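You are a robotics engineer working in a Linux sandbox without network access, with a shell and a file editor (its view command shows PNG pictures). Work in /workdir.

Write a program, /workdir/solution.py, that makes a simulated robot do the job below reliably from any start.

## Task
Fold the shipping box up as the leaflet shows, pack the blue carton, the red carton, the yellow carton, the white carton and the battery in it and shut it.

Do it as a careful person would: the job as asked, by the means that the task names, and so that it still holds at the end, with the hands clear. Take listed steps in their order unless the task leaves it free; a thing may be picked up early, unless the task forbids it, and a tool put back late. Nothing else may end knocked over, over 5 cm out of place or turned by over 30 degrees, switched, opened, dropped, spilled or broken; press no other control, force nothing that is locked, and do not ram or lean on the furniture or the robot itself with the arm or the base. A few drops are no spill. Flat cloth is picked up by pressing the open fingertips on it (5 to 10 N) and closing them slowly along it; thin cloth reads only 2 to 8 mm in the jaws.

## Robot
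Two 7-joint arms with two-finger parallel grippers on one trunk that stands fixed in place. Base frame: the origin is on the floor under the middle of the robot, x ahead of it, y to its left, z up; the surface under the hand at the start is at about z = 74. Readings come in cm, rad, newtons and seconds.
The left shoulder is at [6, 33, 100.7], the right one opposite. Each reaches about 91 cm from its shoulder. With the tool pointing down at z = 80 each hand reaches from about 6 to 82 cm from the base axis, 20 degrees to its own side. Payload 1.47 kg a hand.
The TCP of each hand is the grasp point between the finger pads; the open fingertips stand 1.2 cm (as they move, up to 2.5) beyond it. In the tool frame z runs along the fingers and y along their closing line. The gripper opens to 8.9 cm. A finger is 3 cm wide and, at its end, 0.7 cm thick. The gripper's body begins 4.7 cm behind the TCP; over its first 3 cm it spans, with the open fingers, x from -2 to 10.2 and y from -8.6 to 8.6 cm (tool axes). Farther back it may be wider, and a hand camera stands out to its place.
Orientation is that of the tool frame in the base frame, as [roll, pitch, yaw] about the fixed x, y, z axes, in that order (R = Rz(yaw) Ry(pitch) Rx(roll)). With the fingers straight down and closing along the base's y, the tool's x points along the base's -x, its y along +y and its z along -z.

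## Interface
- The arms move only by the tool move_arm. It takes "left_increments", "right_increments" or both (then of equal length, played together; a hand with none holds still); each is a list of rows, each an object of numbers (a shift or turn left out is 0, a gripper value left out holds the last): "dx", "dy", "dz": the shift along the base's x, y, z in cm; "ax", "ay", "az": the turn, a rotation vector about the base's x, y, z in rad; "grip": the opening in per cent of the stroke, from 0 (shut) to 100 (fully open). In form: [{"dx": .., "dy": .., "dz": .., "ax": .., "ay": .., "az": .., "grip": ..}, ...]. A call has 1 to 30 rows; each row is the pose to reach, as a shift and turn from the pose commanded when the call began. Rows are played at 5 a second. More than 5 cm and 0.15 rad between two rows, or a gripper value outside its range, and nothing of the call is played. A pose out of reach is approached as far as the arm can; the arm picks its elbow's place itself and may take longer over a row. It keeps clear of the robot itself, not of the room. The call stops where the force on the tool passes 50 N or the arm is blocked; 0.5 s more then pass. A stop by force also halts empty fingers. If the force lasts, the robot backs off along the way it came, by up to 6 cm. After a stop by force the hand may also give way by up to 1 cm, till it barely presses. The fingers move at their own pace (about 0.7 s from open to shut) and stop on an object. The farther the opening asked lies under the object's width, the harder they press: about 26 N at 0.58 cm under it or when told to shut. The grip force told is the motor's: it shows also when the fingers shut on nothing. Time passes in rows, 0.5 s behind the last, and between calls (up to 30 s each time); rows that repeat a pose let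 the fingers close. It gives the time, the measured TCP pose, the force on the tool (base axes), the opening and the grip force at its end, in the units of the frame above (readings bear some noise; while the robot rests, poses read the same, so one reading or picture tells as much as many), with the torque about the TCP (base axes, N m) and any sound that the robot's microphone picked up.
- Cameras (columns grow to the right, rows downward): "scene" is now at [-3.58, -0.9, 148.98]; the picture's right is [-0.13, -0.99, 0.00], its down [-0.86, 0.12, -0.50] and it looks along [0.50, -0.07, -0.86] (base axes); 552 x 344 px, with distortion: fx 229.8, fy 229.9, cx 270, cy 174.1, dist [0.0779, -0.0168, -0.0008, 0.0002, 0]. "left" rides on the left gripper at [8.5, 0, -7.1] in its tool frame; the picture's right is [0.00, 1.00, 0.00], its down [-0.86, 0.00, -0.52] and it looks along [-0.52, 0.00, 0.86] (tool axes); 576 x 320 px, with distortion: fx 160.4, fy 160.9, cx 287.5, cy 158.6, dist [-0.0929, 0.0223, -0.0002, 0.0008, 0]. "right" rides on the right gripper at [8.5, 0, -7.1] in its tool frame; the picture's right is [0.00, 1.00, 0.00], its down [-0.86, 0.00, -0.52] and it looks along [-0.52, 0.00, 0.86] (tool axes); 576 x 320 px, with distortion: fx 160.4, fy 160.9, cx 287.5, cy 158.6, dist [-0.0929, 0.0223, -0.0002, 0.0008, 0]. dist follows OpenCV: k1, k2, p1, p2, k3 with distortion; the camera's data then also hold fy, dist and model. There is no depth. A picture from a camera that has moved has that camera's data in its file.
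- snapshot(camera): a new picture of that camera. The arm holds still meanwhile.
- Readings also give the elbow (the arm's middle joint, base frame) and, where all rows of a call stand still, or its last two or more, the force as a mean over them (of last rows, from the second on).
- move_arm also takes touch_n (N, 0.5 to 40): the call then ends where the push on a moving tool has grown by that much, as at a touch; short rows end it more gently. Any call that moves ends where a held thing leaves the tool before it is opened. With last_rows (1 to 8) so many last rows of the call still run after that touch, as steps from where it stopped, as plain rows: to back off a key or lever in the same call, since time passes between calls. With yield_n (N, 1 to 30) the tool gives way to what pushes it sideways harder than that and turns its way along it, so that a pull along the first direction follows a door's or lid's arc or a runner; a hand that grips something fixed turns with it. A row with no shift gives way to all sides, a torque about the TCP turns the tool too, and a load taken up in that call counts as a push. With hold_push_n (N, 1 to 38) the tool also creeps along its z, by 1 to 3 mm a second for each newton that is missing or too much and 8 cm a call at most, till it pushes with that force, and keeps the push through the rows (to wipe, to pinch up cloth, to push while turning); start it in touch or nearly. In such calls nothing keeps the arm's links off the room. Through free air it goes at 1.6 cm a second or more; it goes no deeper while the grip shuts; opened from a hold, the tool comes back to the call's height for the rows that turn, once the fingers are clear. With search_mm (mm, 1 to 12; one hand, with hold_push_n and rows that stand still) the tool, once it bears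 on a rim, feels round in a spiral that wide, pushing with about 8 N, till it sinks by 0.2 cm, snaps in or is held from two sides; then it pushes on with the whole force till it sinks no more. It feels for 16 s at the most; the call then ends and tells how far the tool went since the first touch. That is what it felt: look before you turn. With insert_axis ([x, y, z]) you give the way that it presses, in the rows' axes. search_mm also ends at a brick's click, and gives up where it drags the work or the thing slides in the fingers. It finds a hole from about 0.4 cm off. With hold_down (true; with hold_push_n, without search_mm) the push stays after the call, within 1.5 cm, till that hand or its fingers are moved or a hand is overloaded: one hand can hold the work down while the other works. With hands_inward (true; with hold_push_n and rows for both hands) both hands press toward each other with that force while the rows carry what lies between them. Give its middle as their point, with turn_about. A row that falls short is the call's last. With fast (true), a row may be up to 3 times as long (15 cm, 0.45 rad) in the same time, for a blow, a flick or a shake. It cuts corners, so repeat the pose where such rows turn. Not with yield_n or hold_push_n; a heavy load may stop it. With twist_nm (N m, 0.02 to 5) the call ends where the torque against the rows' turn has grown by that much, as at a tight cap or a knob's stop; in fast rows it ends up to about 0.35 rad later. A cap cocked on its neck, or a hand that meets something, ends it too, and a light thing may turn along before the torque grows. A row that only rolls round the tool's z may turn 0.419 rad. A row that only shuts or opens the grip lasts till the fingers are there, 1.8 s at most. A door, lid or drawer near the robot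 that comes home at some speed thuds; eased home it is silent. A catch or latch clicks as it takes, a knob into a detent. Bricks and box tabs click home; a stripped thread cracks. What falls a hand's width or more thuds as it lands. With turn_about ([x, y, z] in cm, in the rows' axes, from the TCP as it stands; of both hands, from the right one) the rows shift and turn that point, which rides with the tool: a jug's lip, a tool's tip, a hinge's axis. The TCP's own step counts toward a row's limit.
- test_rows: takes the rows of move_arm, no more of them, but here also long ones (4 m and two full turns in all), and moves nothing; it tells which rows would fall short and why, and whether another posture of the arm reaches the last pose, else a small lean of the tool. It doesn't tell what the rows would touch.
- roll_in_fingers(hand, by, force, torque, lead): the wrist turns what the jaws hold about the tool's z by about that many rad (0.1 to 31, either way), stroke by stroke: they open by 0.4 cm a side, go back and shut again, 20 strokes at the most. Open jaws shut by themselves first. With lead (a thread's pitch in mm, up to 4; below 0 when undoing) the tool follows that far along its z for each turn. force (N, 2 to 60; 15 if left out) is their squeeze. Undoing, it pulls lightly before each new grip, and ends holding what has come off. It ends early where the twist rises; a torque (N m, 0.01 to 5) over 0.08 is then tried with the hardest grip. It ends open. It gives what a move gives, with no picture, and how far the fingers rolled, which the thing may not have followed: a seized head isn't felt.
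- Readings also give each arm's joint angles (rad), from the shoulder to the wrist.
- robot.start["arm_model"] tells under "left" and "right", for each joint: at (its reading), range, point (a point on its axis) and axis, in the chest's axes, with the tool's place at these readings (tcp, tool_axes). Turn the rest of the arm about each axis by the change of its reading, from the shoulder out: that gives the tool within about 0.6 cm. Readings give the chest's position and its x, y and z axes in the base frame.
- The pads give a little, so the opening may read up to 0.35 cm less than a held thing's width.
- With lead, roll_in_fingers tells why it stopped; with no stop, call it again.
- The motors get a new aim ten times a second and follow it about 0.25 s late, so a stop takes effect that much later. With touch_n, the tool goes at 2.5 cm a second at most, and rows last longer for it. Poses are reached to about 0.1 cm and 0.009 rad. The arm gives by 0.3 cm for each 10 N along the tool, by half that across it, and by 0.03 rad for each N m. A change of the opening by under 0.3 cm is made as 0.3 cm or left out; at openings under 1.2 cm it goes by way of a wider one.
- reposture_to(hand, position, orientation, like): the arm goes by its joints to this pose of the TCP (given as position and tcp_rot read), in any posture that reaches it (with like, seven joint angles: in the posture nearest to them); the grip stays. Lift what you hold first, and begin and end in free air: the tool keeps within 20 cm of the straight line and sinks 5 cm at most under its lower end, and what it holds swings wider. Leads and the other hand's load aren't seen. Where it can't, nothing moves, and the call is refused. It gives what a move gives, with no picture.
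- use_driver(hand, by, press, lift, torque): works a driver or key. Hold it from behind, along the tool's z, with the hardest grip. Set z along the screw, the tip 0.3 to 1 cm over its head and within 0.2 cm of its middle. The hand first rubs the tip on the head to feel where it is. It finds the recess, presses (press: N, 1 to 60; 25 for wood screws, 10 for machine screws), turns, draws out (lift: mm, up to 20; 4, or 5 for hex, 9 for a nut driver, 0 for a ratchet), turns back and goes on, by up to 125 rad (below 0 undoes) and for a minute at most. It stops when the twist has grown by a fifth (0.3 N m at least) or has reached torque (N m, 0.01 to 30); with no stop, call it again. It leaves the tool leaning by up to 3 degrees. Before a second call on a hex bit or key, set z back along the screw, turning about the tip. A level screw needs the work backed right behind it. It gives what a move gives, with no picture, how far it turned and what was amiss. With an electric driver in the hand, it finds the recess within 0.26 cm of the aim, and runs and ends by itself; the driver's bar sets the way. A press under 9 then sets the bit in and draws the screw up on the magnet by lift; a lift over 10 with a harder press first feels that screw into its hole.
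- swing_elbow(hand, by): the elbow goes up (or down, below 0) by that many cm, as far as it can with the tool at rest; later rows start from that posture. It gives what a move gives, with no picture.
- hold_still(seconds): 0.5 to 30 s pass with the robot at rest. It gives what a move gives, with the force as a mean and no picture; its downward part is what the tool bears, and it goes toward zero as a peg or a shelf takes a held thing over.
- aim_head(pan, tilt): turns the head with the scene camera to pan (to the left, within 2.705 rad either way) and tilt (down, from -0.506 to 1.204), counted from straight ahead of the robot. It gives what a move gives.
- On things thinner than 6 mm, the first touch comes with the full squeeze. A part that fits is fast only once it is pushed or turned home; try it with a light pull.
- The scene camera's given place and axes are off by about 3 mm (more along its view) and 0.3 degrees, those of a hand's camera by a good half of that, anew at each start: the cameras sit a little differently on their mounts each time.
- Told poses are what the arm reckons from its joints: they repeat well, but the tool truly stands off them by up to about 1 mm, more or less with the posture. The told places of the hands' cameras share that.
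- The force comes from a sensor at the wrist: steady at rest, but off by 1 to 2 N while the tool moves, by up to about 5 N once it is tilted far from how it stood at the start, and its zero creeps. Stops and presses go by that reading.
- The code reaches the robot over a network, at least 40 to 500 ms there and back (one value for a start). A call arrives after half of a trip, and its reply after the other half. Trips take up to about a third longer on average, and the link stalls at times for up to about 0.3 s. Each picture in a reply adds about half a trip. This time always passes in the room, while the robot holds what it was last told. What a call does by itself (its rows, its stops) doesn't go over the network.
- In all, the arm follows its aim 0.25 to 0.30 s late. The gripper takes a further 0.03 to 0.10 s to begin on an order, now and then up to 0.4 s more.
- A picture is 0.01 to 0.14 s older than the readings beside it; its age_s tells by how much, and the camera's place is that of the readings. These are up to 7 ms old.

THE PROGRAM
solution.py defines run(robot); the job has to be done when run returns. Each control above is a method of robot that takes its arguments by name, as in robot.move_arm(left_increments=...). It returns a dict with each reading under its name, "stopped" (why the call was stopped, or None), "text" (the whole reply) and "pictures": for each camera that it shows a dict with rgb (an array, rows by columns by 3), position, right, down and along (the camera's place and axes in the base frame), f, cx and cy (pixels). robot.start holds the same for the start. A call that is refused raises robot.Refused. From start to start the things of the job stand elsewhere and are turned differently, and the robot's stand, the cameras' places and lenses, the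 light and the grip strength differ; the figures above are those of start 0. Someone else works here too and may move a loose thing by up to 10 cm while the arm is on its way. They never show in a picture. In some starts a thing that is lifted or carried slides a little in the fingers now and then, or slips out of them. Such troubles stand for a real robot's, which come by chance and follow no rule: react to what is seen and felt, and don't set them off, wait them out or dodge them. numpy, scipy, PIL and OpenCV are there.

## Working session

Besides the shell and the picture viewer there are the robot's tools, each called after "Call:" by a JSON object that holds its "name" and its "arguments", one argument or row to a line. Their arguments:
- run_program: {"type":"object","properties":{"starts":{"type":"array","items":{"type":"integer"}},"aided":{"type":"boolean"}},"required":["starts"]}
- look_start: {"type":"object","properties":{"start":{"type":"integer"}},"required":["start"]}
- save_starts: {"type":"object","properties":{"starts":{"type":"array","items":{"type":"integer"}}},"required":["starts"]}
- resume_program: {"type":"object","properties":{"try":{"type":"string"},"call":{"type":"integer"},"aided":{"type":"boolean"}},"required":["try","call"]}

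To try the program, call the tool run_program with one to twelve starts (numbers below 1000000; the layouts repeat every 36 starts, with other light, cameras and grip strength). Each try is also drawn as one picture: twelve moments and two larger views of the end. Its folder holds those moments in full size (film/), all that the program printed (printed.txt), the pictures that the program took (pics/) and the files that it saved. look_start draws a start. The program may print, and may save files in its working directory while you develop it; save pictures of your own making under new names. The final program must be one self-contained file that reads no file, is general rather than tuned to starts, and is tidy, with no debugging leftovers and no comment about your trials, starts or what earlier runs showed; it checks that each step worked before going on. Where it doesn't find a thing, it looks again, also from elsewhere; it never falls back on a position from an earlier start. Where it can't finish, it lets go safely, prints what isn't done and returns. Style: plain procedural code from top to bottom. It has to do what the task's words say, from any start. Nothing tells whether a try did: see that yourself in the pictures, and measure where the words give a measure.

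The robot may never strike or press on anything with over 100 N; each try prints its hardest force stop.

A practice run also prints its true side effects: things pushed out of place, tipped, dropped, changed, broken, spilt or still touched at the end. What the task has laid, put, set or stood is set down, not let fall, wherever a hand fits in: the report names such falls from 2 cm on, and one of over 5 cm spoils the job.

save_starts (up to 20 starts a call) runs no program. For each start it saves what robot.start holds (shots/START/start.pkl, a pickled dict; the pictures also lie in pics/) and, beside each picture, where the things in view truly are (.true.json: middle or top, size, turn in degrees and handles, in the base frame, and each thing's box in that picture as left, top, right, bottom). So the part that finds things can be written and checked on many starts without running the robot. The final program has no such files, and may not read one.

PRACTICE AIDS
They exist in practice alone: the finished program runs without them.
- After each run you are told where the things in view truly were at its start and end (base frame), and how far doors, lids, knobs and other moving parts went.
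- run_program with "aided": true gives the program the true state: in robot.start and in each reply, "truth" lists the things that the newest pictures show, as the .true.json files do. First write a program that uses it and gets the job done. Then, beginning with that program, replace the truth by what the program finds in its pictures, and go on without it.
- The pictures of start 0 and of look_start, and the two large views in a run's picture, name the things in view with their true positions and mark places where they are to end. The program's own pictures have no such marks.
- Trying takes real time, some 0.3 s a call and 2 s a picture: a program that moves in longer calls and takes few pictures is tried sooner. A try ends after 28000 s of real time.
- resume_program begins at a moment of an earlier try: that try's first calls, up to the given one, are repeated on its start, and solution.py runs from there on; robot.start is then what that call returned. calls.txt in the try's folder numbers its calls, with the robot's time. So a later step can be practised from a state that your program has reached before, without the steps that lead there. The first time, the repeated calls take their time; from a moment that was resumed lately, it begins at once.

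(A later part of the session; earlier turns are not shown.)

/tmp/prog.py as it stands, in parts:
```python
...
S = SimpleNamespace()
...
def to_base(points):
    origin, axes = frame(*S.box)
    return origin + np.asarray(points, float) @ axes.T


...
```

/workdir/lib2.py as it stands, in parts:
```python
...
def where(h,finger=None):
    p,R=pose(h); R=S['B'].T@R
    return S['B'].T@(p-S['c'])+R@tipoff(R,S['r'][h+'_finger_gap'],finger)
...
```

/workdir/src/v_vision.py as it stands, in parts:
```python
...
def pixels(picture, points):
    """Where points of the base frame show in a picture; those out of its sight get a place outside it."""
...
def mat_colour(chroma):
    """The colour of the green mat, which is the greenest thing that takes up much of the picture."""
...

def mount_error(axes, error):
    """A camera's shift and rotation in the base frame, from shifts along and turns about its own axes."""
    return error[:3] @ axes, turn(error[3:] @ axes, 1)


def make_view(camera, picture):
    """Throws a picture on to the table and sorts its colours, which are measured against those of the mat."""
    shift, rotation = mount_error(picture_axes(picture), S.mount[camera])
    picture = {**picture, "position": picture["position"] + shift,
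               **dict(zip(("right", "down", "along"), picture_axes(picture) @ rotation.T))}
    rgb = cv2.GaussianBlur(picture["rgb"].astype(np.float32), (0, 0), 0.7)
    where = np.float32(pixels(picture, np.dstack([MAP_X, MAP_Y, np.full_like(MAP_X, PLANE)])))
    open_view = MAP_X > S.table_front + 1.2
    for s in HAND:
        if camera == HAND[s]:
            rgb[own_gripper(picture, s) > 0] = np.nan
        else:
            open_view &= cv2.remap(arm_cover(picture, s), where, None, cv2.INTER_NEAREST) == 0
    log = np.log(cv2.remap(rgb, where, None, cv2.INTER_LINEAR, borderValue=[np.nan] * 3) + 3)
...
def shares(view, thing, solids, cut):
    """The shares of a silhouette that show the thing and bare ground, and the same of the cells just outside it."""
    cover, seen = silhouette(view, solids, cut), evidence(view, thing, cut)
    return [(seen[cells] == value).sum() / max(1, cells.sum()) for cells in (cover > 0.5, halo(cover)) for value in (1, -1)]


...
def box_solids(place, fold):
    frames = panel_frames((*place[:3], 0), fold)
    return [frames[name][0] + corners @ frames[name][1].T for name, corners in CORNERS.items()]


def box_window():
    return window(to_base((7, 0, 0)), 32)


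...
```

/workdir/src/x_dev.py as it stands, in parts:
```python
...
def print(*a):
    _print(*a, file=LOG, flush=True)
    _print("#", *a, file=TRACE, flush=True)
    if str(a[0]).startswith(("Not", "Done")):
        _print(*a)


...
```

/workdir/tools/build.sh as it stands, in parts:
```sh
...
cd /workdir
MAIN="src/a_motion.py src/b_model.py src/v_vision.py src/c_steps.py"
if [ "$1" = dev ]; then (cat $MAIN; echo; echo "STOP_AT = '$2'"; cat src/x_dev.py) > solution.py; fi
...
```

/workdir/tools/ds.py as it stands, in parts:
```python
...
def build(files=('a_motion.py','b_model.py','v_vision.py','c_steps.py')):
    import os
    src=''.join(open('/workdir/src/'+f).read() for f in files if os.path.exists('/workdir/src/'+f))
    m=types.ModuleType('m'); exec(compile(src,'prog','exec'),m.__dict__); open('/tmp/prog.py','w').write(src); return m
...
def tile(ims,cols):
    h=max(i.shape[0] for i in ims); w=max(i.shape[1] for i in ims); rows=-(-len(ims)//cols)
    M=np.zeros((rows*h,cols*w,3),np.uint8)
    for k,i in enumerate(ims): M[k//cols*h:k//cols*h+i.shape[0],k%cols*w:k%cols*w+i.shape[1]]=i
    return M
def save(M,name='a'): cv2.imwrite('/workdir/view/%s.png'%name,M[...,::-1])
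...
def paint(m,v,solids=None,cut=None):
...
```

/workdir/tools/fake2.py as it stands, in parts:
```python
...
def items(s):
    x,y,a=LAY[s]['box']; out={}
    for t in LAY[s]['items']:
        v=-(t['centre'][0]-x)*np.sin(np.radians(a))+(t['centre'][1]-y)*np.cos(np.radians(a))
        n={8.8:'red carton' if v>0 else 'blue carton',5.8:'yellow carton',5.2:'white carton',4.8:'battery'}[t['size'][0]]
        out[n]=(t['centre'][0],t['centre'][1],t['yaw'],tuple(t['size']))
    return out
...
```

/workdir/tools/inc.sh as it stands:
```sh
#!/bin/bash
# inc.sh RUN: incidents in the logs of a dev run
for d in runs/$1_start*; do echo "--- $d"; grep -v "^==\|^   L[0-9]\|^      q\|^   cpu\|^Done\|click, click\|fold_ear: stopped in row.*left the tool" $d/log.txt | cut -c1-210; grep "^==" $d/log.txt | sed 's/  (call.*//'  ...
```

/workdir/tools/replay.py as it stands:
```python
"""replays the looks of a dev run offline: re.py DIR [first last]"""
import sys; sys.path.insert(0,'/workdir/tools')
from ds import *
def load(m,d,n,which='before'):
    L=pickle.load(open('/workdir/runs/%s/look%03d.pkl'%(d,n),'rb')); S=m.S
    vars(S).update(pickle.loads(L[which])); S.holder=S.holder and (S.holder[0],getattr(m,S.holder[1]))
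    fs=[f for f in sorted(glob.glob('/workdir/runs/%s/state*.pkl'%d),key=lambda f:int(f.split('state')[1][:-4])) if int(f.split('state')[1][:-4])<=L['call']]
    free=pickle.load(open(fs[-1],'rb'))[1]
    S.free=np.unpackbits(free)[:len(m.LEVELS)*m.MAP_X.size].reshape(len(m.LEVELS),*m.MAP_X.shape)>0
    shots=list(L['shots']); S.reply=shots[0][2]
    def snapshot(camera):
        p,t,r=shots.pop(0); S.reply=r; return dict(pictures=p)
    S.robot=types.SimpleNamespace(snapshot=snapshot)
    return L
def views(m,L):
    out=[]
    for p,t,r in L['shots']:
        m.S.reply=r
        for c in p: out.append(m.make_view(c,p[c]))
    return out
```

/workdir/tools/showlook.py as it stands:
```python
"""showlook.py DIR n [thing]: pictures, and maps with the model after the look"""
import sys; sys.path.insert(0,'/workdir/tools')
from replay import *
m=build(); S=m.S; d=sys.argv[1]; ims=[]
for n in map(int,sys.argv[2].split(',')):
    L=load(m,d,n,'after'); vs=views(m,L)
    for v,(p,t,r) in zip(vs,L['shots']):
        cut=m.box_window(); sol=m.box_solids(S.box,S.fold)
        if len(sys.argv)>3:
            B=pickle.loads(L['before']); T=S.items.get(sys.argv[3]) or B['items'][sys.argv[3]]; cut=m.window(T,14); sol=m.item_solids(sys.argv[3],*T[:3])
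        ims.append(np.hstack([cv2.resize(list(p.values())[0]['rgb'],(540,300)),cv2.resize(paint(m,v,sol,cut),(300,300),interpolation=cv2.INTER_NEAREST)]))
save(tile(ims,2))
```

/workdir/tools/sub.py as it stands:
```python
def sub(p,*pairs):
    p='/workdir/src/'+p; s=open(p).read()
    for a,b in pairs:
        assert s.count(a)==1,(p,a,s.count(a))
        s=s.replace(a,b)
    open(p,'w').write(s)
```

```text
truly, at the start (base frame, cm): shipping box middle [47.8, -4.8, 74.1], turned -71.0 degrees; carton middle [57.5, -31.3, 75.0], turned -167.0 degrees; shipping box inside top [48.0, -4.8, 74.3], turned -71.0 degrees; carton middle [33.2, 18.1, 75.0], turned 156.0 degrees; carton middle [62.5, -20.7, 74.9], turned 140.0 degrees; carton middle [66.9, 31.3, 75.0], turned -21.0 degrees; battery middle [45.2, 24.4, 74.8], turned -40.0 degrees; polish bottle middle [39.2, 37.0, 78.4], turned -90.0 degrees; shipping box right front ear middle [42.4, -19.0, 74.1], turned to -0.0 degrees (shut 90.0, open 0.0); shipping box right side middle [51.6, -15.8, 74.1], turned to 0.0 degrees (shut 90.0, open 0.0); shipping box front wall middle [38.8, -8.0, 74.1], turned to -0.0 degrees (shut 90.0, open 0.0); shipping box wall top middle [36.2, -8.9, 74.1], turned to -0.0 degrees (shut 90.0, open 0.0); shipping box left back ear middle [53.0, 9.2, 74.1], turned to 0.0 degrees (shut 90.0, open 0.0); duster middle [54.8, 41.1, 76.0], its own corners [[48.4, 48.3, 76.8], [53.5, 40.3, 74.1], [51.8, 35.9, 75.9], [60.0, 49.0, 74.1]], 26% lying open; shipping box inner wall middle [33.7, -9.8, 74.1], turned to 0.0 degrees (shut 90.0, open 0.0); oil bottle middle [39.2, 43.5, 77.8], turned -90.0 degrees
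truly, at the end (base frame, cm): shipping box inside top [41.9, -1.7, 74.3], turned -91.0 degrees; shipping box right lid wing middle [41.8, -10.5, 77.0], turned to 87.8 degrees (shut 90.0, open 0.0); shipping box left lid wing middle [42.1, 7.1, 77.0], turned to 87.8 degrees (shut 90.0, open 0.0); shipping box right side middle [41.6, -10.9, 76.6], turned to 89.8 degrees (shut 90.0, open 0.0); shipping box left side middle [41.9, 7.5, 76.6], turned to 90.0 degrees (shut 90.0, open 0.0); polish bottle middle [39.2, 37.0, 78.4], turned -90.0 degrees; shipping box lid middle [42.2, -1.7, 78.8], turned to 90.8 degrees (shut 90.0, open 0.0); shipping box wall top middle [34.9, -1.6, 79.0], turned to 80.8 degrees (shut 90.0, open 0.0); shipping box back wall middle [48.9, -1.8, 76.6], turned to 90.7 degrees (shut 90.0, open 0.0); shipping box inner wall middle [35.3, -1.6, 76.7], turned to 98.2 degrees (shut 90.0, open 0.0); shipping box front wall middle [34.6, -1.6, 76.6], turned to 89.5 degrees (shut 90.0, open 0.0); oil bottle middle [39.2, 43.5, 77.8], turned -90.0 degrees; pick tin middle [32.2, 40.5, 75.4], turned -90.0 degrees; duster middle [54.8, 41.1, 76.0], its own corners [[48.4, 48.3, 76.8], [53.5, 40.3, 74.1], [51.8, 35.9, 75.9], [60.0, 49.0, 74.1]], 26% lying open; lube bottle middle [39.2, 49.5, 77.0], turned -90.0 degrees; fret eraser middle [32.2, 48.5, 75.5], turned 0.0 degrees
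truly, parts that move: shipping box right front ear turns from 90 (shut) to 0 (open) degrees: -0 at the start, -10.5 to 166.4 on the way, 89.6 at the end; shipping box right side turns from 90 (shut) to 0 (open) degrees: 0 at the start, 0 to 139.6 on the way, 89.8 at the end; shipping box front wall turns from 90 (shut) to 0 (open) degrees: -0 at the start, -0 to 91.3 on the way, 89.5 at the end; shipping box wall top turns from 90 (shut) to 0 (open) degrees: -0 at the start, -0 to 88.5 on the way, 80.8 at the end; shipping box left back ear turns from 90 (shut) to 0 (open) degrees: 0 at the start, -14.6 to 165.9 on the way, 95.1 at the end; shipping box inner wall turns from 90 (shut) to 0 (open) degrees: 0 at the start, 0 to 123 on the way, 98.2 at the end; shipping box left side turns from 90 (shut) to 0 (open) degrees: 0 at the start, 0 to 141.5 on the way, 90 at the end; shipping box left lid wing turns from 90 (shut) to 0 (open) degrees: 0 at the start, 0 to 103.2 on the way, 87.8 at the end
Done: the box is folded, packed and shut.

start 37: the program ran to its end; ended at 647 s after 339 calls; force stops 0; side effects: none; picture: runs/075_start37/film.png
truly, at the start (base frame, cm): shipping box middle [39.2, -0.3, 74.1], turned -75.0 degrees; carton middle [61.1, -28.6, 75.0], turned -139.0 degrees; shipping box inside top [39.4, -0.3, 74.3], turned -75.0 degrees; carton middle [34.1, 17.8, 75.0], turned 42.0 degrees; carton middle [45.3, -27.7, 74.9], turned -95.0 degrees; carton middle [63.1, 23.3, 75.0], turned -21.0 degrees; battery middle [55.0, 22.0, 74.8], turned -170.0 degrees; shipping box right back ear middle [51.4, -9.0, 74.1], turned to 0.0 degrees (shut 90.0, open 0.0); shipping box right lid wing middle [60.2, -5.6, 74.1],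 turned to 0.0 degrees (shut 90.0, open 0.0); shipping box right side middle [42.2, -11.5, 74.1], turned to 0.0 degrees (shut 90.0, open 0.0); box leaflet middle [87.5, -10.5, 87.3], turned -87.0 degrees; shipping box left side middle [36.2, 10.8, 74.1], turned to 0.0 degrees (shut 90.0, open 0.0); shipping box left back ear middle [45.4, 13.3, 74.1], turned to 0.0 degrees (shut 90.0, open 0.0); shipping box left front ear middle [26.8, 8.3, 74.1], turned to -0.0 degrees (shut 90.0, open 0.0); polish bottle middle [39.2, 32.0, 78.4], turned -90.0 degrees; shipping box lid middle [57.2, 4.5, 74.1], turned to -0.0 degrees (shut 90.0, open 0.0)
truly, at the end (base frame, cm): shipping box inside top [42.8, -0.4, 74.3], turned -91.0 degrees; polish bottle middle [39.2, 32.0, 78.4], turned -90.0 degrees; shipping box left lid wing middle [43.0, 8.4, 77.0], turned to 87.9 degrees (shut 90.0, open 0.0); shipping box left side middle [42.8, 8.7, 76.6], turned to 90.3 degrees (shut 90.0, open 0.0); shipping box right lid wing middle [42.7, -9.2, 77.0], turned to 87.7 degrees (shut 90.0, open 0.0); shipping box right side middle [42.5, -9.6, 76.6], turned to 89.6 degrees (shut 90.0, open 0.0); oil bottle middle [39.2, 38.5, 77.8], turned -90.0 degrees; shipping box lid middle [43.1, -0.4, 78.8], turned to 90.6 degrees (shut 90.0, open 0.0); pick tin middle [32.2, 35.5, 75.4], turned -90.0 degrees; duster middle [54.8, 36.1, 76.0], its own corners [[48.4, 43.3, 76.8], [53.5, 35.3, 74.1], [51.8, 30.9, 75.9], [60.0, 44.0, 74.1]], 26% lying open; shipping box wall top middle [35.8, -0.3, 79.0], turned to 77.4 degrees (shut 90.0, open 0.0); shipping box inner wall middle [36.2, -0.3, 76.7], turned to 101.5 degrees (shut 90.0, open 0.0); shipping box back wall middle [49.8, -0.5, 76.6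], turned to 90.7 degrees (shut 90.0, open 0.0); shipping box front wall middle [35.5, -0.3, 76.6], turned to 89.6 degrees (shut 90.0, open 0.0); lube bottle middle [39.2, 44.5, 77.0], turned -90.0 degrees; fret eraser middle [32.2, 43.5, 75.5], turned 0.0 degrees
truly, parts that move: shipping box right back ear turns from 90 (shut) to 0 (open) degrees: 0 at the start, -11.1 to 166.6 on the way, 95.1 at the end; shipping box right lid wing turns from 90 (shut) to 0 (open) degrees: 0 at the start, 0 to 102.9 on the way, 87.7 at the end; shipping box right side turns from 90 (shut) to 0 (open) degrees: 0 at the start, 0 to 139.9 on the way, 89.6 at the end; shipping box left side turns from 90 (shut) to 0 (open) degrees: 0 at the start, 0 to 140.7 on the way, 90.3 at the end; shipping box left back ear turns from 90 (shut) to 0 (open) degrees: 0 at the start, -12.8 to 165.8 on the way, 94.7 at the end; shipping box left front ear turns from 90 (shut) to 0 (open) degrees: -0 at the start, -12.8 to 166.4 on the way, 89.6 at the end; shipping box lid turns from 90 (shut) to 0 (open) degrees: -0 at the start, -2.3 to 90.6 on the way, 90.6 at the end; shipping box left lid wing turns from 90 (shut) to 0 (open) degrees: 0 at the start, 0 to 103.5 on the way, 87.9 at the end
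Done: the box is folded, packed and shut.

start 41: the program ran to its end; ended at 616 s after 331 calls; force stops 0; side effects: none; picture: runs/075_start41/film.png
truly, at the start (base frame, cm): shipping box middle [57.7, -2.4, 74.1], turned -88.0 degrees; carton middle [83.1, -26.3, 75.0], turned -162.0 degrees; shipping box inside top [57.8, -2.4, 74.3], turned -88.0 degrees; carton middle [57.4, 21.3, 75.0], turned -42.0 degrees; carton middle [64.5, -26.4, 74.9], turned -41.0 degrees; carton middle [61.4, 29.9, 75.0], turned 83.0 degrees; battery middle [72.2, 18.7, 74.8], turned -163.0 degrees; fret eraser middle [47.2, 48.5, 75.5], turned 0.0 degrees; lube bottle middle [54.2, 49.5, 77.0], turned -90.0 degrees; oil bottle middle [54.2, 43.5, 77.8], turned -90.0 degrees; pick tin middle [47.2, 40.5, 75.4], turned -90.0 degrees; polish bottle middle [54.2, 37.0, 78.4], turned -90.0 degrees
truly, at the end (base frame, cm): shipping box inside top [50.2, -1.9, 74.3], turned -89.0 degrees; shipping box right lid wing middle [50.3, -10.7, 76.9], turned to 87.8 degrees (shut 90.0, open 0.0); shipping box right side middle [50.1, -11.1, 76.6], turned to 89.6 degrees (shut 90.0, open 0.0); shipping box left lid wing middle [50.1, 6.9, 76.9], turned to 87.8 degrees (shut 90.0, open 0.0); shipping box left side middle [49.9, 7.2, 76.6], turned to 89.9 degrees (shut 90.0, open 0.0); polish bottle middle [54.2, 37.0, 78.4], turned -90.0 degrees; shipping box lid middle [50.5, -1.9, 78.7], turned to 91.3 degrees (shut 90.0, open 0.0); shipping box wall top middle [43.2, -2.0, 79.0], turned to 78.1 degrees (shut 90.0, open 0.0); shipping box inner wall middle [43.5, -2.0, 76.7], turned to 100.9 degrees (shut 90.0, open 0.0); shipping box back wall middle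 [57.2, -1.8, 76.6], turned to 90.6 degrees (shut 90.0, open 0.0); shipping box front wall middle [42.8, -2.0, 76.6], turned to 89.5 degrees (shut 90.0, open 0.0); pick tin middle [47.2, 40.5, 75.4], turned -90.0 degrees; oil bottle middle [54.2, 43.5, 77.8], turned -90.0 degrees; duster middle [69.8, 41.1, 76.0], its own corners [[63.4, 48.3, 76.8], [68.5, 40.3, 74.1], [66.8, 36.0, 75.9], [75.0, 49.0, 74.1]], 26% lying open; fret eraser middle [47.2, 48.5, 75.5], turned 0.0 degrees; lube bottle middle [54.2, 49.5, 77.0], turned -90.0 degrees
truly, parts that move: shipping box left side turns from 90 (shut) to 0 (open) degrees: 0 at the start, 0 to 140.7 on the way, 89.9 at the end; shipping box left back ear turns from 90 (shut) to 0 (open) degrees: 0 at the start, -12.8 to 165.4 on the way, 94.2 at the end; shipping box left front ear turns from 90 (shut) to 0 (open) degrees: -0 at the start, -12.9 to 166.6 on the way, 89.6 at the end; shipping box left lid wing turns from 90 (shut) to 0 (open) degrees: 0 at the start, 0 to 102.9 on the way, 87.8 at the end; shipping box back wall turns from 90 (shut) to 0 (open) degrees: -0 at the start, -1.8 to 90.7 on the way, 90.6 at the end; shipping box front wall turns from 90 (shut) to 0 (open) degrees: -0 at the start, -0 to 91.2 on the way, 89.5 at the end; shipping box right side turns from 90 (shut) to 0 (open) degrees: 0 at the start, 0 to 140.5 on the way, 89.6 at the end; shipping box right front ear turns from 90 (shut) to 0 (open) degrees: -0 at the start, -12.4 to 166.1 on the way, 89.6 at the end
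Done: the box is folded, packed and shut.

start 44: the program ran to its end; ended at 690 s after 344 calls; force stops 0; side effects: none; picture: runs/075_start44/film.png
truly, at the start (base frame, cm): shipping box middle [43.7, 0.0, 74.1], turned -88.0 degrees; carton middle [31.9, -31.1, 75.0], turned -138.0 degrees; shipping box inside top [43.9, 0.0, 74.3], turned -88.0 degrees; carton middle [41.2, 18.0, 75.0], turned 36.0 degrees; carton middle [44.2, -19.2, 74.9], turned 38.0 degrees; carton middle [47.7, 31.1, 75.0], turned -165.0 degrees; battery middle [57.4, 26.0, 74.8], turned 87.0 degrees; shipping box right side middle [44.2, -11.5, 74.1], turned to 0.0 degrees (shut 90.0, open 0.0); shipping box right front ear middle [34.5, -11.9, 74.1], turned to -0.0 degrees (shut 90.0, open 0.0); shipping box right back ear middle [53.7, -11.1, 74.1], turned to 0.0 degrees (shut 90.0, open 0.0); polish bottle middle [39.2, 37.0, 78.4], turned -90.0 degrees; shipping box front wall middle [34.1, -0.4, 74.1], turned to -0.0 degrees (shut 90.0, open 0.0); shipping box left side middle [43.2, 11.6, 74.1], turned to 0.0 degrees (shut 90.0, open 0.0); shipping box wall top middle [31.4, -0.5, 74.1], turned to -0.0 degrees (shut 90.0, open 0.0); shipping box left front ear middle [33.4, 11.2, 74.1], turned to -0.0 degrees (shut 90.0, open 0.0); shipping box back wall middle [53.3, 0.5, 74.1], turned to -0.0 degrees (shut 90.0, open 0.0)
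truly, at the end (base frame, cm): shipping box inside top [42.1, 0.2, 74.3], turned -90.0 degrees; shipping box right lid wing middle [42.2, -8.6, 76.9], turned to 87.8 degrees (shut 90.0, open 0.0); shipping box left lid wing middle [42.2, 9.0, 76.9], turned to 87.8 degrees (shut 90.0, open 0.0); shipping box right side middle [41.9, -8.9, 76.6], turned to 89.7 degrees (shut 90.0, open 0.0); shipping box left side middle [42.0, 9.4, 76.6], turned to 90.2 degrees (shut 90.0, open 0.0); polish bottle middle [39.2, 37.0, 78.4], turned -90.0 degrees; shipping box lid middle [42.4, 0.2, 78.7], turned to 91.5 degrees (shut 90.0, open 0.0); shipping box wall top middle [35.1, 0.2, 79.0], turned to 81.3 degrees (shut 90.0, open 0.0); shipping box inner wall middle [35.5, 0.2, 76.7], turned to 97.7 degrees (shut 90.0, open 0.0); oil bottle middle [39.2, 43.5, 77.8], turned -90.0 degrees; shipping box back wall middle [49.1, 0.2, 76.6], turned to 90.4 degrees (shut 90.0, open 0.0); shipping box front wall middle [34.8, 0.2, 76.6], turned to 89.5 degrees (shut 90.0, open 0.0); pick tin middle [32.2, 40.5, 75.4], turned -90.0 degrees; duster middle [54.8, 41.1, 76.0], its own corners [[48.4, 48.3, 76.8], [53.5, 40.3, 74.1], [51.8, 35.9, 75.9], [60.0, 49.0, 74.1]], 26% lying open; lube bottle middle [39.2, 49.5, 77.0], turned -90.0 degrees; fret eraser middle [32.2, 48.5, 75.5], turned 0.0 degrees
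truly, parts that move: shipping box right side turns from 90 (shut) to 0 (open) degrees: 0 at the start, 0 to 141.2 on the way, 89.7 at the end; shipping box right front ear turns from 90 (shut) to 0 (open) degrees: -0 at the start, -13.9 to 166.7 on the way, 89.6 at the end; shipping box right back ear turns from 90 (shut) to 0 (open) degrees: 0 at the start, -13.9 to 167.6 on the way, 96 at the end; shipping box front wall turns from 90 (shut) to 0 (open) degrees: -0 at the start, -0 to 91.2 on the way, 89.5 at the end; shipping box left side turns from 90 (shut) to 0 (open) degrees: 0 at the start, 0 to 140.5 on the way, 90.2 at the end; shipping box wall top turns from 90 (shut) to 0 (open) degrees: -0 at the start, -0 to 89.3 on the way, 81.3 at the end; shipping box left front ear turns from 90 (shut) to 0 (open) degrees: -0 at the start, -12.4 to 166.7 on the way, 89.6 at the end; shipping box back wall turns from 90 (shut) to 0 (open) degrees: -0 at the start, -1.9 to 90.7 on the way, 90.4 at the end
Done: the box is folded, packed and shut.

start 45: the program ran to its end; ended at 659 s after 337 calls; force stops 0; side effects: none; picture: runs/075_start45/film.png
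truly, at the start (base frame, cm): shipping box middle [56.4, 6.3, 74.1], turned -110.0 degrees; carton middle [83.0, -14.1, 75.0], turned -161.0 degrees; shipping box inside top [56.5, 6.2, 74.3], turned -110.0 degrees; carton middle [53.8, 28.4, 75.0], turned 128.0 degrees; carton middle [69.8, -17.3, 74.9], turned -58.0 degrees; carton middle [49.7, 36.7, 75.0], turned 21.0 degrees; battery middle [66.1, 23.2, 74.8], turned 52.0 degrees; shipping box right side middle [52.4, -4.6, 74.1], turned to 0.0 degrees (shut 90.0, open 0.0); shipping box right front ear middle [43.3, -1.3, 74.1], turned to -0.0 degrees (shut 90.0, open 0.0); shipping box left front ear middle [51.2, 20.5, 74.1], turned to -0.0 degrees (shut 90.0, open 0.0); shipping box inner wall middle [42.3, 11.4, 74.1], turned to 0.0 degrees (shut 90.0, open 0.0); shipping box right back ear middle [61.4, -7.8, 74.1], turned to 0.0 degrees (shut 90.0, open 0.0); shipping box wall top middle [44.8, 10.5, 74.1], turned to -0.0 degrees (shut 90.0, open 0.0); shipping box front wall middle [47.4, 9.5, 74.1], turned to -0.0 degrees (shut 90.0, open 0.0); polish bottle middle [49.2, 42.0, 78.4], turned -90.0 degrees; shipping box left side middle [60.3, 17.1, 74.1], turned to 0.0 degrees (shut 90.0, open 0.0)
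truly, at the end (base frame, cm): shipping box inside top [46.1, 1.3, 74.3], turned -84.0 degrees; shipping box right lid wing middle [46.9, -7.5, 77.0], turned to 87.7 degrees (shut 90.0, open 0.0); shipping box right side middle [46.8, -7.9, 76.6], turned to 89.5 degrees (shut 90.0, open 0.0); shipping box left lid wing middle [45.2, 10.0, 77.0], turned to 87.8 degrees (shut 90.0, open 0.0); shipping box left side middle [45.0, 10.4, 76.6], turned to 89.8 degrees (shut 90.0, open 0.0); polish bottle middle [49.2, 42.0, 78.4], turned -90.0 degrees; shipping box lid middle [46.3, 1.3, 78.9], turned to 90.1 degrees (shut 90.0, open 0.0); shipping box wall top middle [39.1, 0.6, 79.0], turned to 78.9 degrees (shut 90.0, open 0.0); shipping box inner wall middle [39.4, 0.6, 76.7], turned to 100.1 degrees (shut 90.0, open 0.0); shipping box back wall middle [53.0, 1.9, 76.6], turned to 90.7 degrees (shut 90.0, open 0.0); shipping box front wall middle [38.7, 0.5, 76.6], turned to 89.5 degrees (shut 90.0, open 0.0); pick tin middle [42.2, 45.5, 75.4], turned -90.0 degrees; oil bottle middle [49.2, 48.5, 77.8], turned -90.0 degrees; duster middle [64.8, 46.1, 76.0], its own corners [[58.4, 53.3, 76.8], [63.5, 45.3, 74.1], [61.8, 41.0, 75.9], [70.0, 54.0, 74.1]], 26% lying open; fret eraser middle [42.2, 53.5, 75.5], turned 0.0 degrees; lube bottle middle [49.2, 54.5, 77.0], turned -90.0 degrees
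truly, parts that move: shipping box right side turns from 90 (shut) to 0 (open) degrees: 0 at the start, 0 to 141.2 on the way, 89.5 at the end; shipping box right front ear turns from 90 (shut) to 0 (open) degrees: -0 at the start, -13.9 to 166.6 on the way, 89.6 at the end; shipping box left front ear turns from 90 (shut) to 0 (open) degrees: -0 at the start, -7.9 to 166.4 on the way, 89.6 at the end; shipping box inner wall turns from 90 (shut) to 0 (open) degrees: 0 at the start, 0 to 126.7 on the way, 100.1 at the end; shipping box right back ear turns from 90 (shut) to 0 (open) degrees: 0 at the start, -13.9 to 165.9 on the way, 95.2 at the end; shipping box wall top turns from 90 (shut) to 0 (open) degrees: -0 at the start, -0 to 86.9 on the way, 78.9 at the end; shipping box front wall turns from 90 (shut) to 0 (open) degrees: -0 at the start, -0 to 91.2 on the way, 89.5 at the end; shipping box left side turns from 90 (shut) to 0 (open) degrees: 0 at the start, 0 to 138.3 on the way, 89.8 at the end
Done: the box is folded, packed and shut.

start 48: the program ran to its end; ended at 625 s after 334 calls; force stops 0; side effects: none; picture: runs/075_start48/film.png
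truly, at the start (base frame, cm): shipping box middle [45.3, 8.3, 74.1], turned -93.0 degrees; carton middle [53.7, -19.4, 75.0], turned -103.0 degrees; shipping box inside top [45.5, 8.2, 74.3], turned -93.0 degrees; carton middle [42.8, 26.0, 75.0], turned 29.0 degrees; carton middle [72.3, -12.5, 74.9], turned 59.0 degrees; carton middle [68.6, 29.8, 75.0], turned 33.0 degrees; battery middle [41.5, 35.4, 74.8], turned -45.0 degrees; shipping box right side middle [44.7, -3.3, 74.1], turned to 0.0 degrees (shut 90.0, open 0.0); shipping box right back ear middle [54.2, -3.8, 74.2], turned to 0.0 degrees (shut 90.0, open 0.0); shipping box right front ear middle [35.0, -2.7, 74.1], turned to 0.0 degrees (shut 90.0, open 0.0); polish bottle middle [44.2, 42.0, 78.4], turned -90.0 degrees; oil bottle middle [44.2, 48.5, 77.8], turned -90.0 degrees; shipping box right lid wing middle [63.6, -3.3, 74.1], turned to 0.0 degrees (shut 90.0, open 0.0); shipping box back wall middle [54.9, 7.7, 74.2], turned to -0.0 degrees (shut 90.0, open 0.0); shipping box front wall middle [35.8, 8.8, 74.1], turned to 0.0 degrees (shut 90.0, open 0.0); pick tin middle [37.2, 45.5, 75.4], turned -90.0 degrees
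truly, at the end (base frame, cm): shipping box inside top [42.7, 3.1, 74.3], turned -91.0 degrees; shipping box left lid wing middle [42.8, 11.9, 77.0], turned to 87.8 degrees (shut 90.0, open 0.0); shipping box right lid wing middle [42.7, -5.7, 77.0], turned to 87.9 degrees (shut 90.0, open 0.0); shipping box left side middle [42.6, 12.3, 76.6], turned to 89.7 degrees (shut 90.0, open 0.0); shipping box right side middle [42.5, -6.0, 76.6], turned to 90.4 degrees (shut 90.0, open 0.0); polish bottle middle [44.2, 42.0, 78.4], turned -90.0 degrees; shipping box lid middle [43.0, 3.1, 78.8], turned to 90.6 degrees (shut 90.0, open 0.0); shipping box wall top middle [35.7, 3.2, 79.0], turned to 80.7 degrees (shut 90.0, open 0.0); shipping box inner wall middle [36.1, 3.2, 76.7], turned to 98.4 degrees (shut 90.0, open 0.0); shipping box back wall middle [49.7, 3.0, 76.6], turned to 90.6 degrees (shut 90.0, open 0.0); shipping box front wall middle [35.4, 3.2, 76.6], turned to 89.5 degrees (shut 90.0, open 0.0); pick tin middle [37.2, 45.5, 75.4], turned -90.0 degrees; oil bottle middle [44.2, 48.5, 77.8], turned -90.0 degrees; duster middle [59.8, 46.1, 76.0], its own corners [[53.4, 53.3, 76.8], [58.5, 45.3, 74.1], [56.8, 40.9, 75.9], [65.0, 54.0, 74.1]], 26% lying open; lube bottle middle [44.2, 54.5, 77.0], turned -90.0 degrees; fret eraser middle [37.2, 53.5, 75.5], turned 0.0 degrees
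truly, parts that move: shipping box right side turns from 90 (shut) to 0 (open) degrees: 0 at the start, 0 to 141 on the way, 90.4 at the end; shipping box right back ear turns from 90 (shut) to 0 (open) degrees: 0 at the start, -13.5 to 167.8 on the way, 94.3 at the end; shipping box right front ear turns from 90 (shut) to 0 (open) degrees: 0 at the start, -13.6 to 166.5 on the way, 89.6 at the end; shipping box right lid wing turns from 90 (shut) to 0 (open) degrees: 0 at the start, 0 to 103.4 on the way, 87.9 at the end; shipping box back wall turns from 90 (shut) to 0 (open) degrees: -0 at the start, -1.7 to 90.7 on the way, 90.6 at the end; shipping box front wall turns from 90 (shut) to 0 (open) degrees: 0 at the start, 0 to 91.1 on the way, 89.5 at the end; shipping box left side turns from 90 (shut) to 0 (open) degrees: 0 at the start, 0 to 139.9 on the way, 89.7 at the end; shipping box left front ear turns from 90 (shut) to 0 (open) degrees: 0 at the start, -11.3 to 165.8 on the way, 89.6 at the end
Done: the box is folded, packed and shut.
```

```bash
cd /workdir; tools/inc.sh 075 | grep -v "held thing left the tool$\|6 == packing" | cut -c1-180; cut -c1-150 runs/075_start46/log.txt | head -20
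```

```text
--- runs/075_start37
packing the items: the battery is not between the fingers
--- runs/075_start38
--- runs/075_start41
--- runs/075_start44
packing the items: stopped in row 6 (left hand): the held thing left the tool; the commanded pose is now the measured one
--- runs/075_start45
--- runs/075_start46
finding the blank: the blank has not been found
finding the blank: the blank has not been found
finding the blank: the blank has moved between the views
looking again: the box does not look as it should
looking again: the box does not look as it should
Not finished: gave up at finding the blank.
looking again: the box does not look as it should
      3 == finding the blank
--- runs/075_start48
--- runs/075_start52
   NOTE c91 park: left hand out of reach, approached as far as the arm can: row 1 (row 1: the arm is stretched; short by 1.6 cm and 0.0 rad)
packing the items: the red carton is not between the fingers
packing the items: stopped in row 12 (left hand): the held thing left the tool; the commanded pose is now the measured one
      7 == packing the items
--- runs/075_start56
packing the items: stopped in row 7 (left hand): the held thing left the tool; the commanded pose is now the measured one
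packing the items: the yellow carton is not between the fingers
      7 == packing the items
--- runs/075_start61
--- runs/075_start67
--- runs/075_start70
== finding the blank  (call 0, t=0)
   L1 box 52.0 -1.1 -20 err 0.33 -0.07 0.3 blu:? red:? yel:? whi:? bat:?
finding the blank: the blank has not been found
   L2 box 52.0 -1.0 -20 err 0.29 -0.03 0.3 yel:0.8/-3 whi:1.3/2
== finding the blank  (call 16, t=19)
   L3 box 52.0 -1.1 -20 err 0.32 -0.07 0.2 yel:0.8/-3 whi:1.3/2
finding the blank: the blank has not been found
   L4 box 52.0 -1.0 -20 err 0.27 -0.01 0.4 yel:0.9/-4 whi:1.3/5
== finding the blank  (call 32, t=32)
   L5 box 52.0 -1.0 -20 err 0.30 -0.04 0.2 yel:0.9/-4 whi:1.3/5
finding the blank: the blank has moved between the views
   L6 box 52.0 -1.0 -20 err 0.30 -0.04 0.2 yel:0.9/-4 whi:1.3/5
looking again: the box does not look as it should
   L7 box 52.0 -1.0 -20 err 0.30 -0.04 0.2 yel:0.9/-4 whi:1.3/5
looking again: the box does not look as it should
Not finished: gave up at finding the blank.
   L8 box 52.0 -1.0 -20 err 0.30 -0.04 0.2 yel:0.9/-4 whi:1.3/5
looking again: the box does not look as it should
   L9 box 52.0 -1.0 -20 err 0.29 -0.04 0.3 yel:0.9/-4 whi:0.8/-1
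   cpu 16
```

```bash
cd /workdir; OMP_NUM_THREADS=1 python tools/showlook.py 075_start46 2
```

```text
(no output)
```

View /workdir/view/a.png

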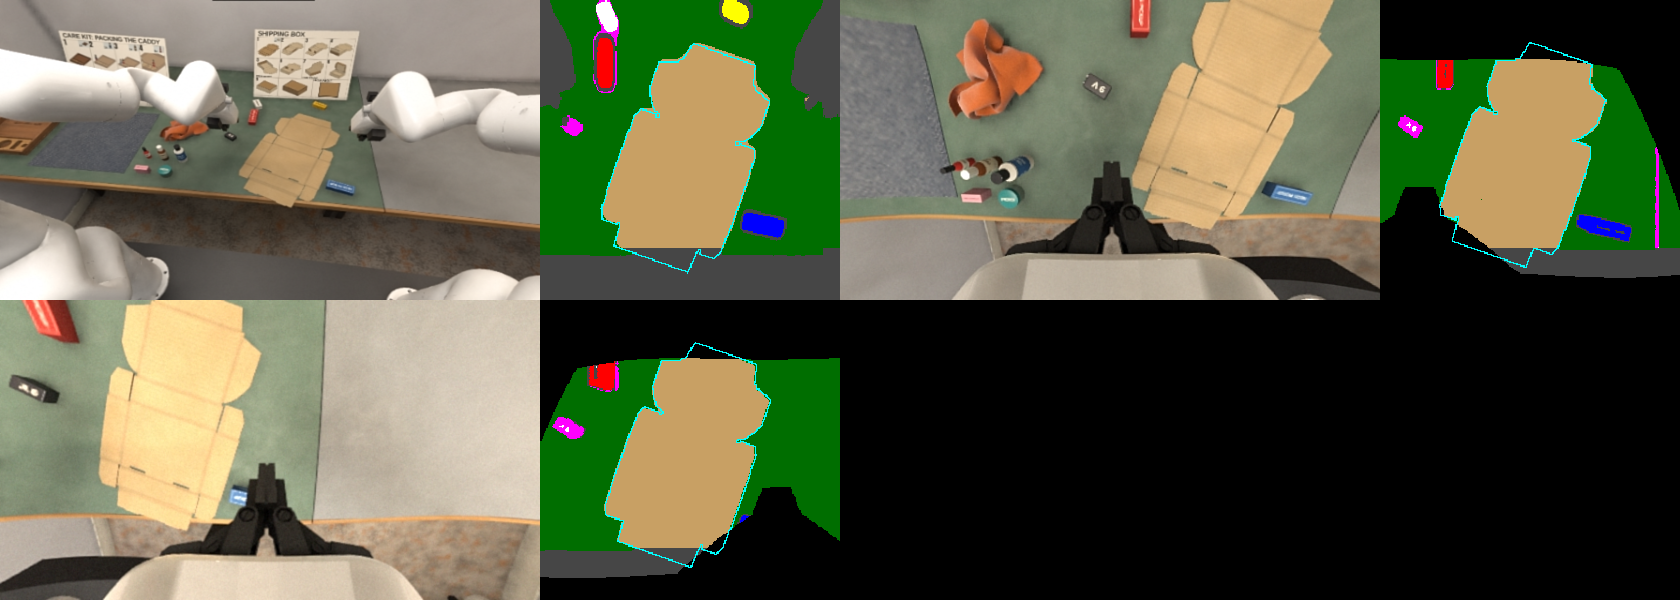

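```bash
cd /workdir/tools; cat > /tmp/s.py <<'E'
import sys; sys.path.insert(0,'/workdir/tools')
from replay import *
np.set_printoptions(precision=3,suppress=True,linewidth=200)
m=build(); S=m.S; ims=[]
for n in (1,2,5,6,7):
    L=load(m,'075_start46',n,'after'); V=views(m,L)
    print(n,L['kind'],S.table_front,S.mat_edge,{k:v for k,v in S.mat_colour.items()})
    for v in V:
        print('  ',v.camera,'%.2f'%v.weight,np.array(m.shares(v,'card',m.box_solids(S.box,S.fold),m.box_window())))
        if n in(1,6): ims.append(cv2.resize(paint(m,v,m.box_solids(S.box,S.fold),m.box_window()),(256,256),interpolation=cv2.INTER_NEAREST))
save(tile(ims,6))
E
OMP_NUM_THREADS=1 python /tmp/s.py
```

```text
1 survey 36.516000000000005 -32.18466666666667 {'scene': array([-0.088, -0.183], dtype=float32), 'left': array([-0.097, -0.196], dtype=float32), 'right': array([-0.082, -0.203], dtype=float32)}
   scene 0.39 [0.944 0.007 0.015 0.796]
   left 0.60 [0.722 0.016 0.002 0.675]
   right 0.54 [0.791 0.147 0.    0.749]
   scene 0.39 [0.943 0.008 0.004 0.816]
   left 1.02 [0.922 0.006 0.    0.543]
   right 1.02 [0.655 0.239 0.    0.614]
2 look_at_box 36.516000000000005 -32.18466666666667 {'scene': array([-0.088, -0.183], dtype=float32), 'left': array([-0.097, -0.196], dtype=float32), 'right': array([-0.082, -0.203], dtype=float32)}
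   scene 0.39 [0.941 0.009 0.008 0.811]
   left 1.03 [0.916 0.007 0.    0.532]
   right 1.02 [0.92  0.02  0.    0.606]
5 survey 36.516000000000005 -32.438 {'scene': array([-0.088, -0.183], dtype=float32), 'left': array([-0.097, -0.196], dtype=float32), 'right': array([-0.082, -0.203], dtype=float32)}
   scene 0.39 [0.942 0.008 0.005 0.811]
   left 1.02 [0.919 0.006 0.    0.533]
   right 1.02 [0.578 0.276 0.    0.62 ]
   scene 0.39 [0.942 0.008 0.005 0.812]
   left 1.02 [0.924 0.006 0.    0.556]
   right 1.02 [0.873 0.07  0.    0.63 ]
   left 1.01 [0.917 0.02  0.001 0.69 ]
   right 1.02 [0.899 0.039 0.    0.706]
6 look_at_box 36.516000000000005 -32.438 {'scene': array([-0.088, -0.183], dtype=float32), 'left': array([-0.097, -0.196], dtype=float32), 'right': array([-0.082, -0.203], dtype=float32)}
   scene 0.39 [0.943 0.008 0.006 0.811]
   left 1.02 [0.92  0.006 0.    0.538]
   right 1.02 [0.57  0.278 0.    0.619]
7 look_at_box 36.516000000000005 -32.438 {'scene': array([-0.088, -0.183], dtype=float32), 'left': array([-0.097, -0.196], dtype=float32), 'right': array([-0.082, -0.203], dtype=float32)}
   scene 0.39 [0.942 0.009 0.005 0.812]
   left 0.70 [0.958 0.009 0.    0.787]
   right 0.70 [0.43  0.397 0.    0.732]
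```

View /workdir/view/a.png

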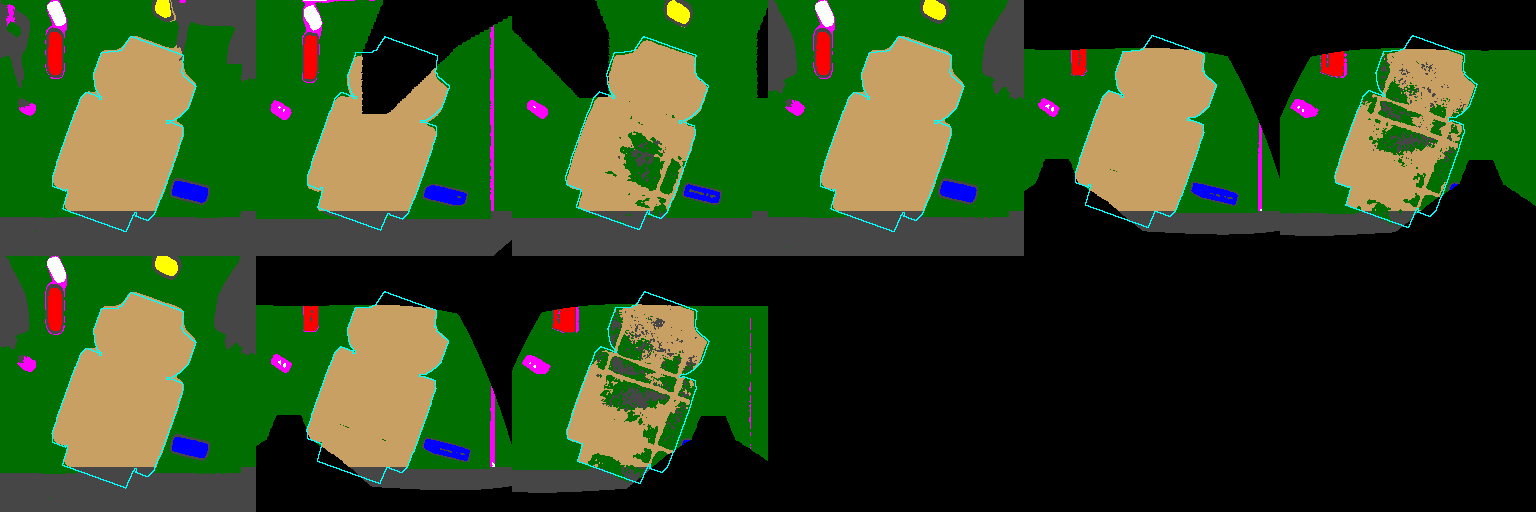

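```bash
cd /workdir/tools; cat > /tmp/s.py <<'E'
import sys; sys.path.insert(0,'/workdir/tools')
from replay import *
np.set_printoptions(precision=2,suppress=True,linewidth=200)
m=build(); S=m.S; ims=[]
for n in (2,6,7):
    L=load(m,'075_start46',n,'after')
    p=L['shots'][-1][0]['right']; ims.append(p['rgb'])
    for pt in ((0,0,0.3),(9,0,0.3),(18,0,.3),(20,8,.3),(0,-13,.3),(0,19,0),(10,-20,0),(10,-40,0)):
        x,y=np.int32(m.pixels(p,m.to_base(pt))); print(p['rgb'][y-2:y+3,x-2:x+3].reshape(-1,3).mean(0).round(),end=' ')
    print({k:v for k,v in p.items() if k not in ('rgb','position','right','down','along','dist','f','fy','cx','cy')})
save(tile(ims,3))
E
OMP_NUM_THREADS=1 python /tmp/s.py; ls ../shots | wc -l; ls ../shots | tr '\n' ' '
```

```text
[254. 227. 156.] [254. 227. 156.] [252. 219. 148.] [254. 220. 151.] [255. 232. 162.] [129. 138. 111.] [161. 171. 141.] [185. 174. 157.] {'model': 'radial', 'age_s': 0.102}
[255. 242. 168.] [254. 243. 167.] [253. 236. 161.] [253. 234. 160.] [254. 246. 173.] [137. 147. 121.] [174. 185. 152.] [196. 185. 166.] {'model': 'radial', 'age_s': 0.082}
[254. 250. 173.] [254. 246. 169.] [254. 240. 163.] [254. 238. 163.] [254. 246. 172.] [155. 168. 137.] [178. 190. 156.] [207. 195. 177.] {'model': 'radial', 'age_s': 0.089}
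36
0 1 10 11 12 13 14 15 16 17 18 19 2 20 21 22 23 24 25 26 27 28 29 3 30 31 32 33 34 35 4 5 6 7 8 9 
```

View /workdir/view/a.png

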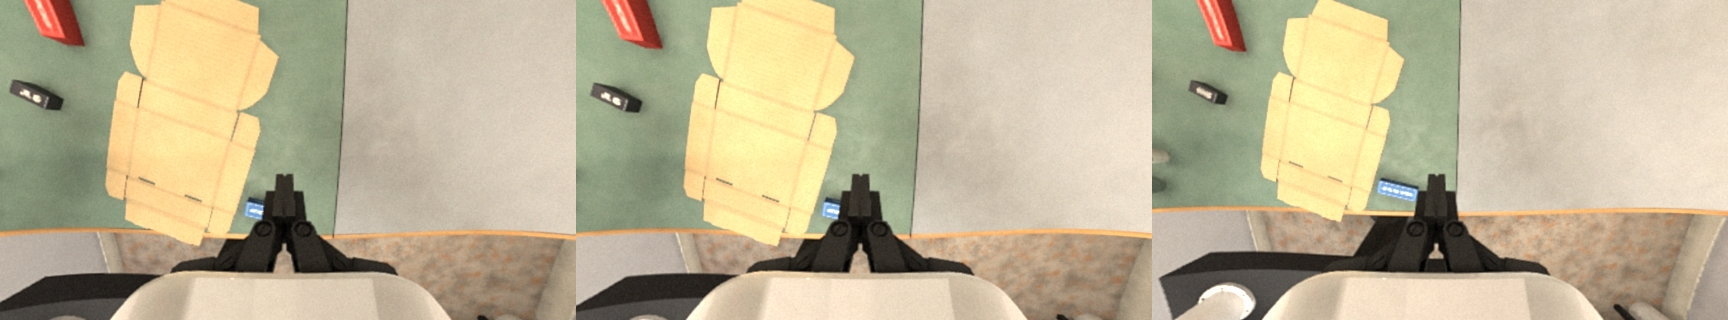

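```bash
cd /workdir/tools; cat > /tmp/e.py <<'E'
from sub import sub
sub('v_vision.py',
('''def mount_error(axes, error):''','''def unclipped(rgb):
    """A picture whose red, where it is burnt out, is made good from how far the blue falls short of the green."""
    red, green, blue = cv2.split(rgb.astype(np.float32))
    guess = green * np.minimum(green / (blue + 1), 1.7) ** 0.6
    return cv2.merge([np.where(red > 245, np.maximum(red, guess), red), green, blue])


def mount_error(axes, error):'''),
('cv2.GaussianBlur(picture["rgb"].astype(np.float32), (0, 0), 0.7)','cv2.GaussianBlur(unclipped(picture["rgb"]), (0, 0), 0.7)'))
E
PYTHONPATH=. python /tmp/e.py; cat > /tmp/s.py <<'E'
import sys; sys.path.insert(0,'/workdir/tools')
from replay import *
np.set_printoptions(precision=3,suppress=True,linewidth=200)
m=build(); S=m.S; ims=[]
for n in (1,7):
    L=load(m,'075_start46',n,'after'); V=views(m,L)
    for v in V:
        if v.camera=='right': print('  ',v.camera,'%.2f'%v.weight,np.array(m.shares(v,'card',m.box_solids(S.box,S.fold),m.box_window())))
E
OMP_NUM_THREADS=1 python /tmp/s.py; python -c "
import pickle,json
d=pickle.load(open('/workdir/shots/3/start.pkl','rb')); print(d.keys()); print(open('/workdir/shots/3/pics/000_scene.true.json').read()[:600])"; ls /workdir/shots/3/pics /workdir/tools
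```

```text
   right 0.54 [0.928 0.026 0.    0.749]
   right 1.02 [0.918 0.022 0.    0.614]
   right 0.70 [0.936 0.027 0.    0.732]
dict_keys(['stopped', 'text', 't', 'left_position', 'left_tcp_rot', 'left_force', 'left_ft_torque', 'left_finger_gap', 'left_gripper_force', 'left_joint angles', 'left_elbow', 'right_position', 'right_tcp_rot', 'right_force', 'right_ft_torque', 'right_finger_gap', 'right_gripper_force', 'right_joint angles', 'right_elbow', 'chest position', 'chest axes', 'head pan, tilt', 'pictures', 'arm_model'])
{"time_s": 0.0, "things": [{"name": "shipping box", "centre": [48.2, -8.1, 74.1], "size": [18.3, 14.3, 0.3], "yaw": -99.0, "tilt": 0, "foot_top_z": [74.0, 74.3], "box": [245, 163, 297, 196]}, {"name": "carton", "centre": [56.0, -26.7, 75.0], "size": [8.8, 3.0, 2.1], "yaw": 4.0, "tilt": 0, "foot_top_z": [74.0, 76.1], "box": [308, 146, 323, 167]}, {"name": "shipping box inside", "top": [48.3, -8.1, 74.3], "size": [15.6, 10.6], "yaw": -99.0}, {"name": "carton", "centre": [42.1, 18.5, 75.0], "size": [8.8, 3.0, 2.1], "yaw": 32.0, "tilt": 0, "foot_top_z": [74.0, 76.1], "box": [188, 188, 210, 212]}, 
/workdir/shots/3/pics:
000_left.json
000_left.png
000_left.true.json
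000_right.json
000_right.png
000_right.true.json
000_scene.json
000_scene.png
000_scene.true.json

/workdir/tools:
build.sh
cam.py
dry.py
ds.py
ears.py
fake.py
fake2.py
flap.py
front.py
inc.sh
kin.py
lay.py
leaf.py
lifts.py
margins.py
mont.py
moves.py
p.sh
parts.py
rect.py
replay.py
res.sh
room.py
showlook.py
sil.py
sub.py
summ.py
t.sh
v1.py
v2.py
v3.py
v4.py
```

Call:
{"name": "save_starts", "arguments": {
  "starts": [200,201,202,203,204,205,206,207,208,209,210,211,212,213,214,215,216,217,218,219]
}}

```text
shots/200: start.pkl, pics/000_scene.true.json, pics/000_right.true.json, pics/000_left.true.json
shots/201: start.pkl, pics/000_scene.true.json, pics/000_right.true.json, pics/000_left.true.json
shots/202: start.pkl, pics/000_scene.true.json, pics/000_right.true.json, pics/000_left.true.json
shots/203: start.pkl, pics/000_scene.true.json, pics/000_right.true.json, pics/000_left.true.json
shots/204: start.pkl, pics/000_scene.true.json, pics/000_right.true.json, pics/000_left.true.json
shots/205: start.pkl, pics/000_scene.true.json, pics/000_right.true.json, pics/000_left.true.json
shots/206: start.pkl, pics/000_scene.true.json, pics/000_right.true.json, pics/000_left.true.json
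shots/207: start.pkl, pics/000_scene.true.json, pics/000_right.true.json, pics/000_left.true.json
shots/208: start.pkl, pics/000_scene.true.json, pics/000_right.true.json, pics/000_left.true.json
shots/209: start.pkl, pics/000_scene.true.json, pics/000_right.true.json, pics/000_left.true.json
shots/210: start.pkl, pics/000_scene.true.json, pics/000_right.true.json, pics/000_left.true.json
shots/211: start.pkl, pics/000_scene.true.json, pics/000_right.true.json, pics/000_left.true.json
shots/212: start.pkl, pics/000_scene.true.json, pics/000_right.true.json, pics/000_left.true.json
shots/213: start.pkl, pics/000_scene.true.json, pics/000_right.true.json, pics/000_left.true.json
shots/214: start.pkl, pics/000_scene.true.json, pics/000_right.true.json, pics/000_left.true.json
shots/215: start.pkl, pics/000_scene.true.json, pics/000_right.true.json, pics/000_left.true.json
shots/216: start.pkl, pics/000_scene.true.json, pics/000_right.true.json, pics/000_left.true.json
shots/217: start.pkl, pics/000_scene.true.json, pics/000_right.true.json, pics/000_left.true.json
shots/218: start.pkl, pics/000_scene.true.json, pics/000_right.true.json, pics/000_left.true.json
shots/219: start.pkl, pics/000_scene.true.json, pics/000_right.true.json, pics/000_left.true.json
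```

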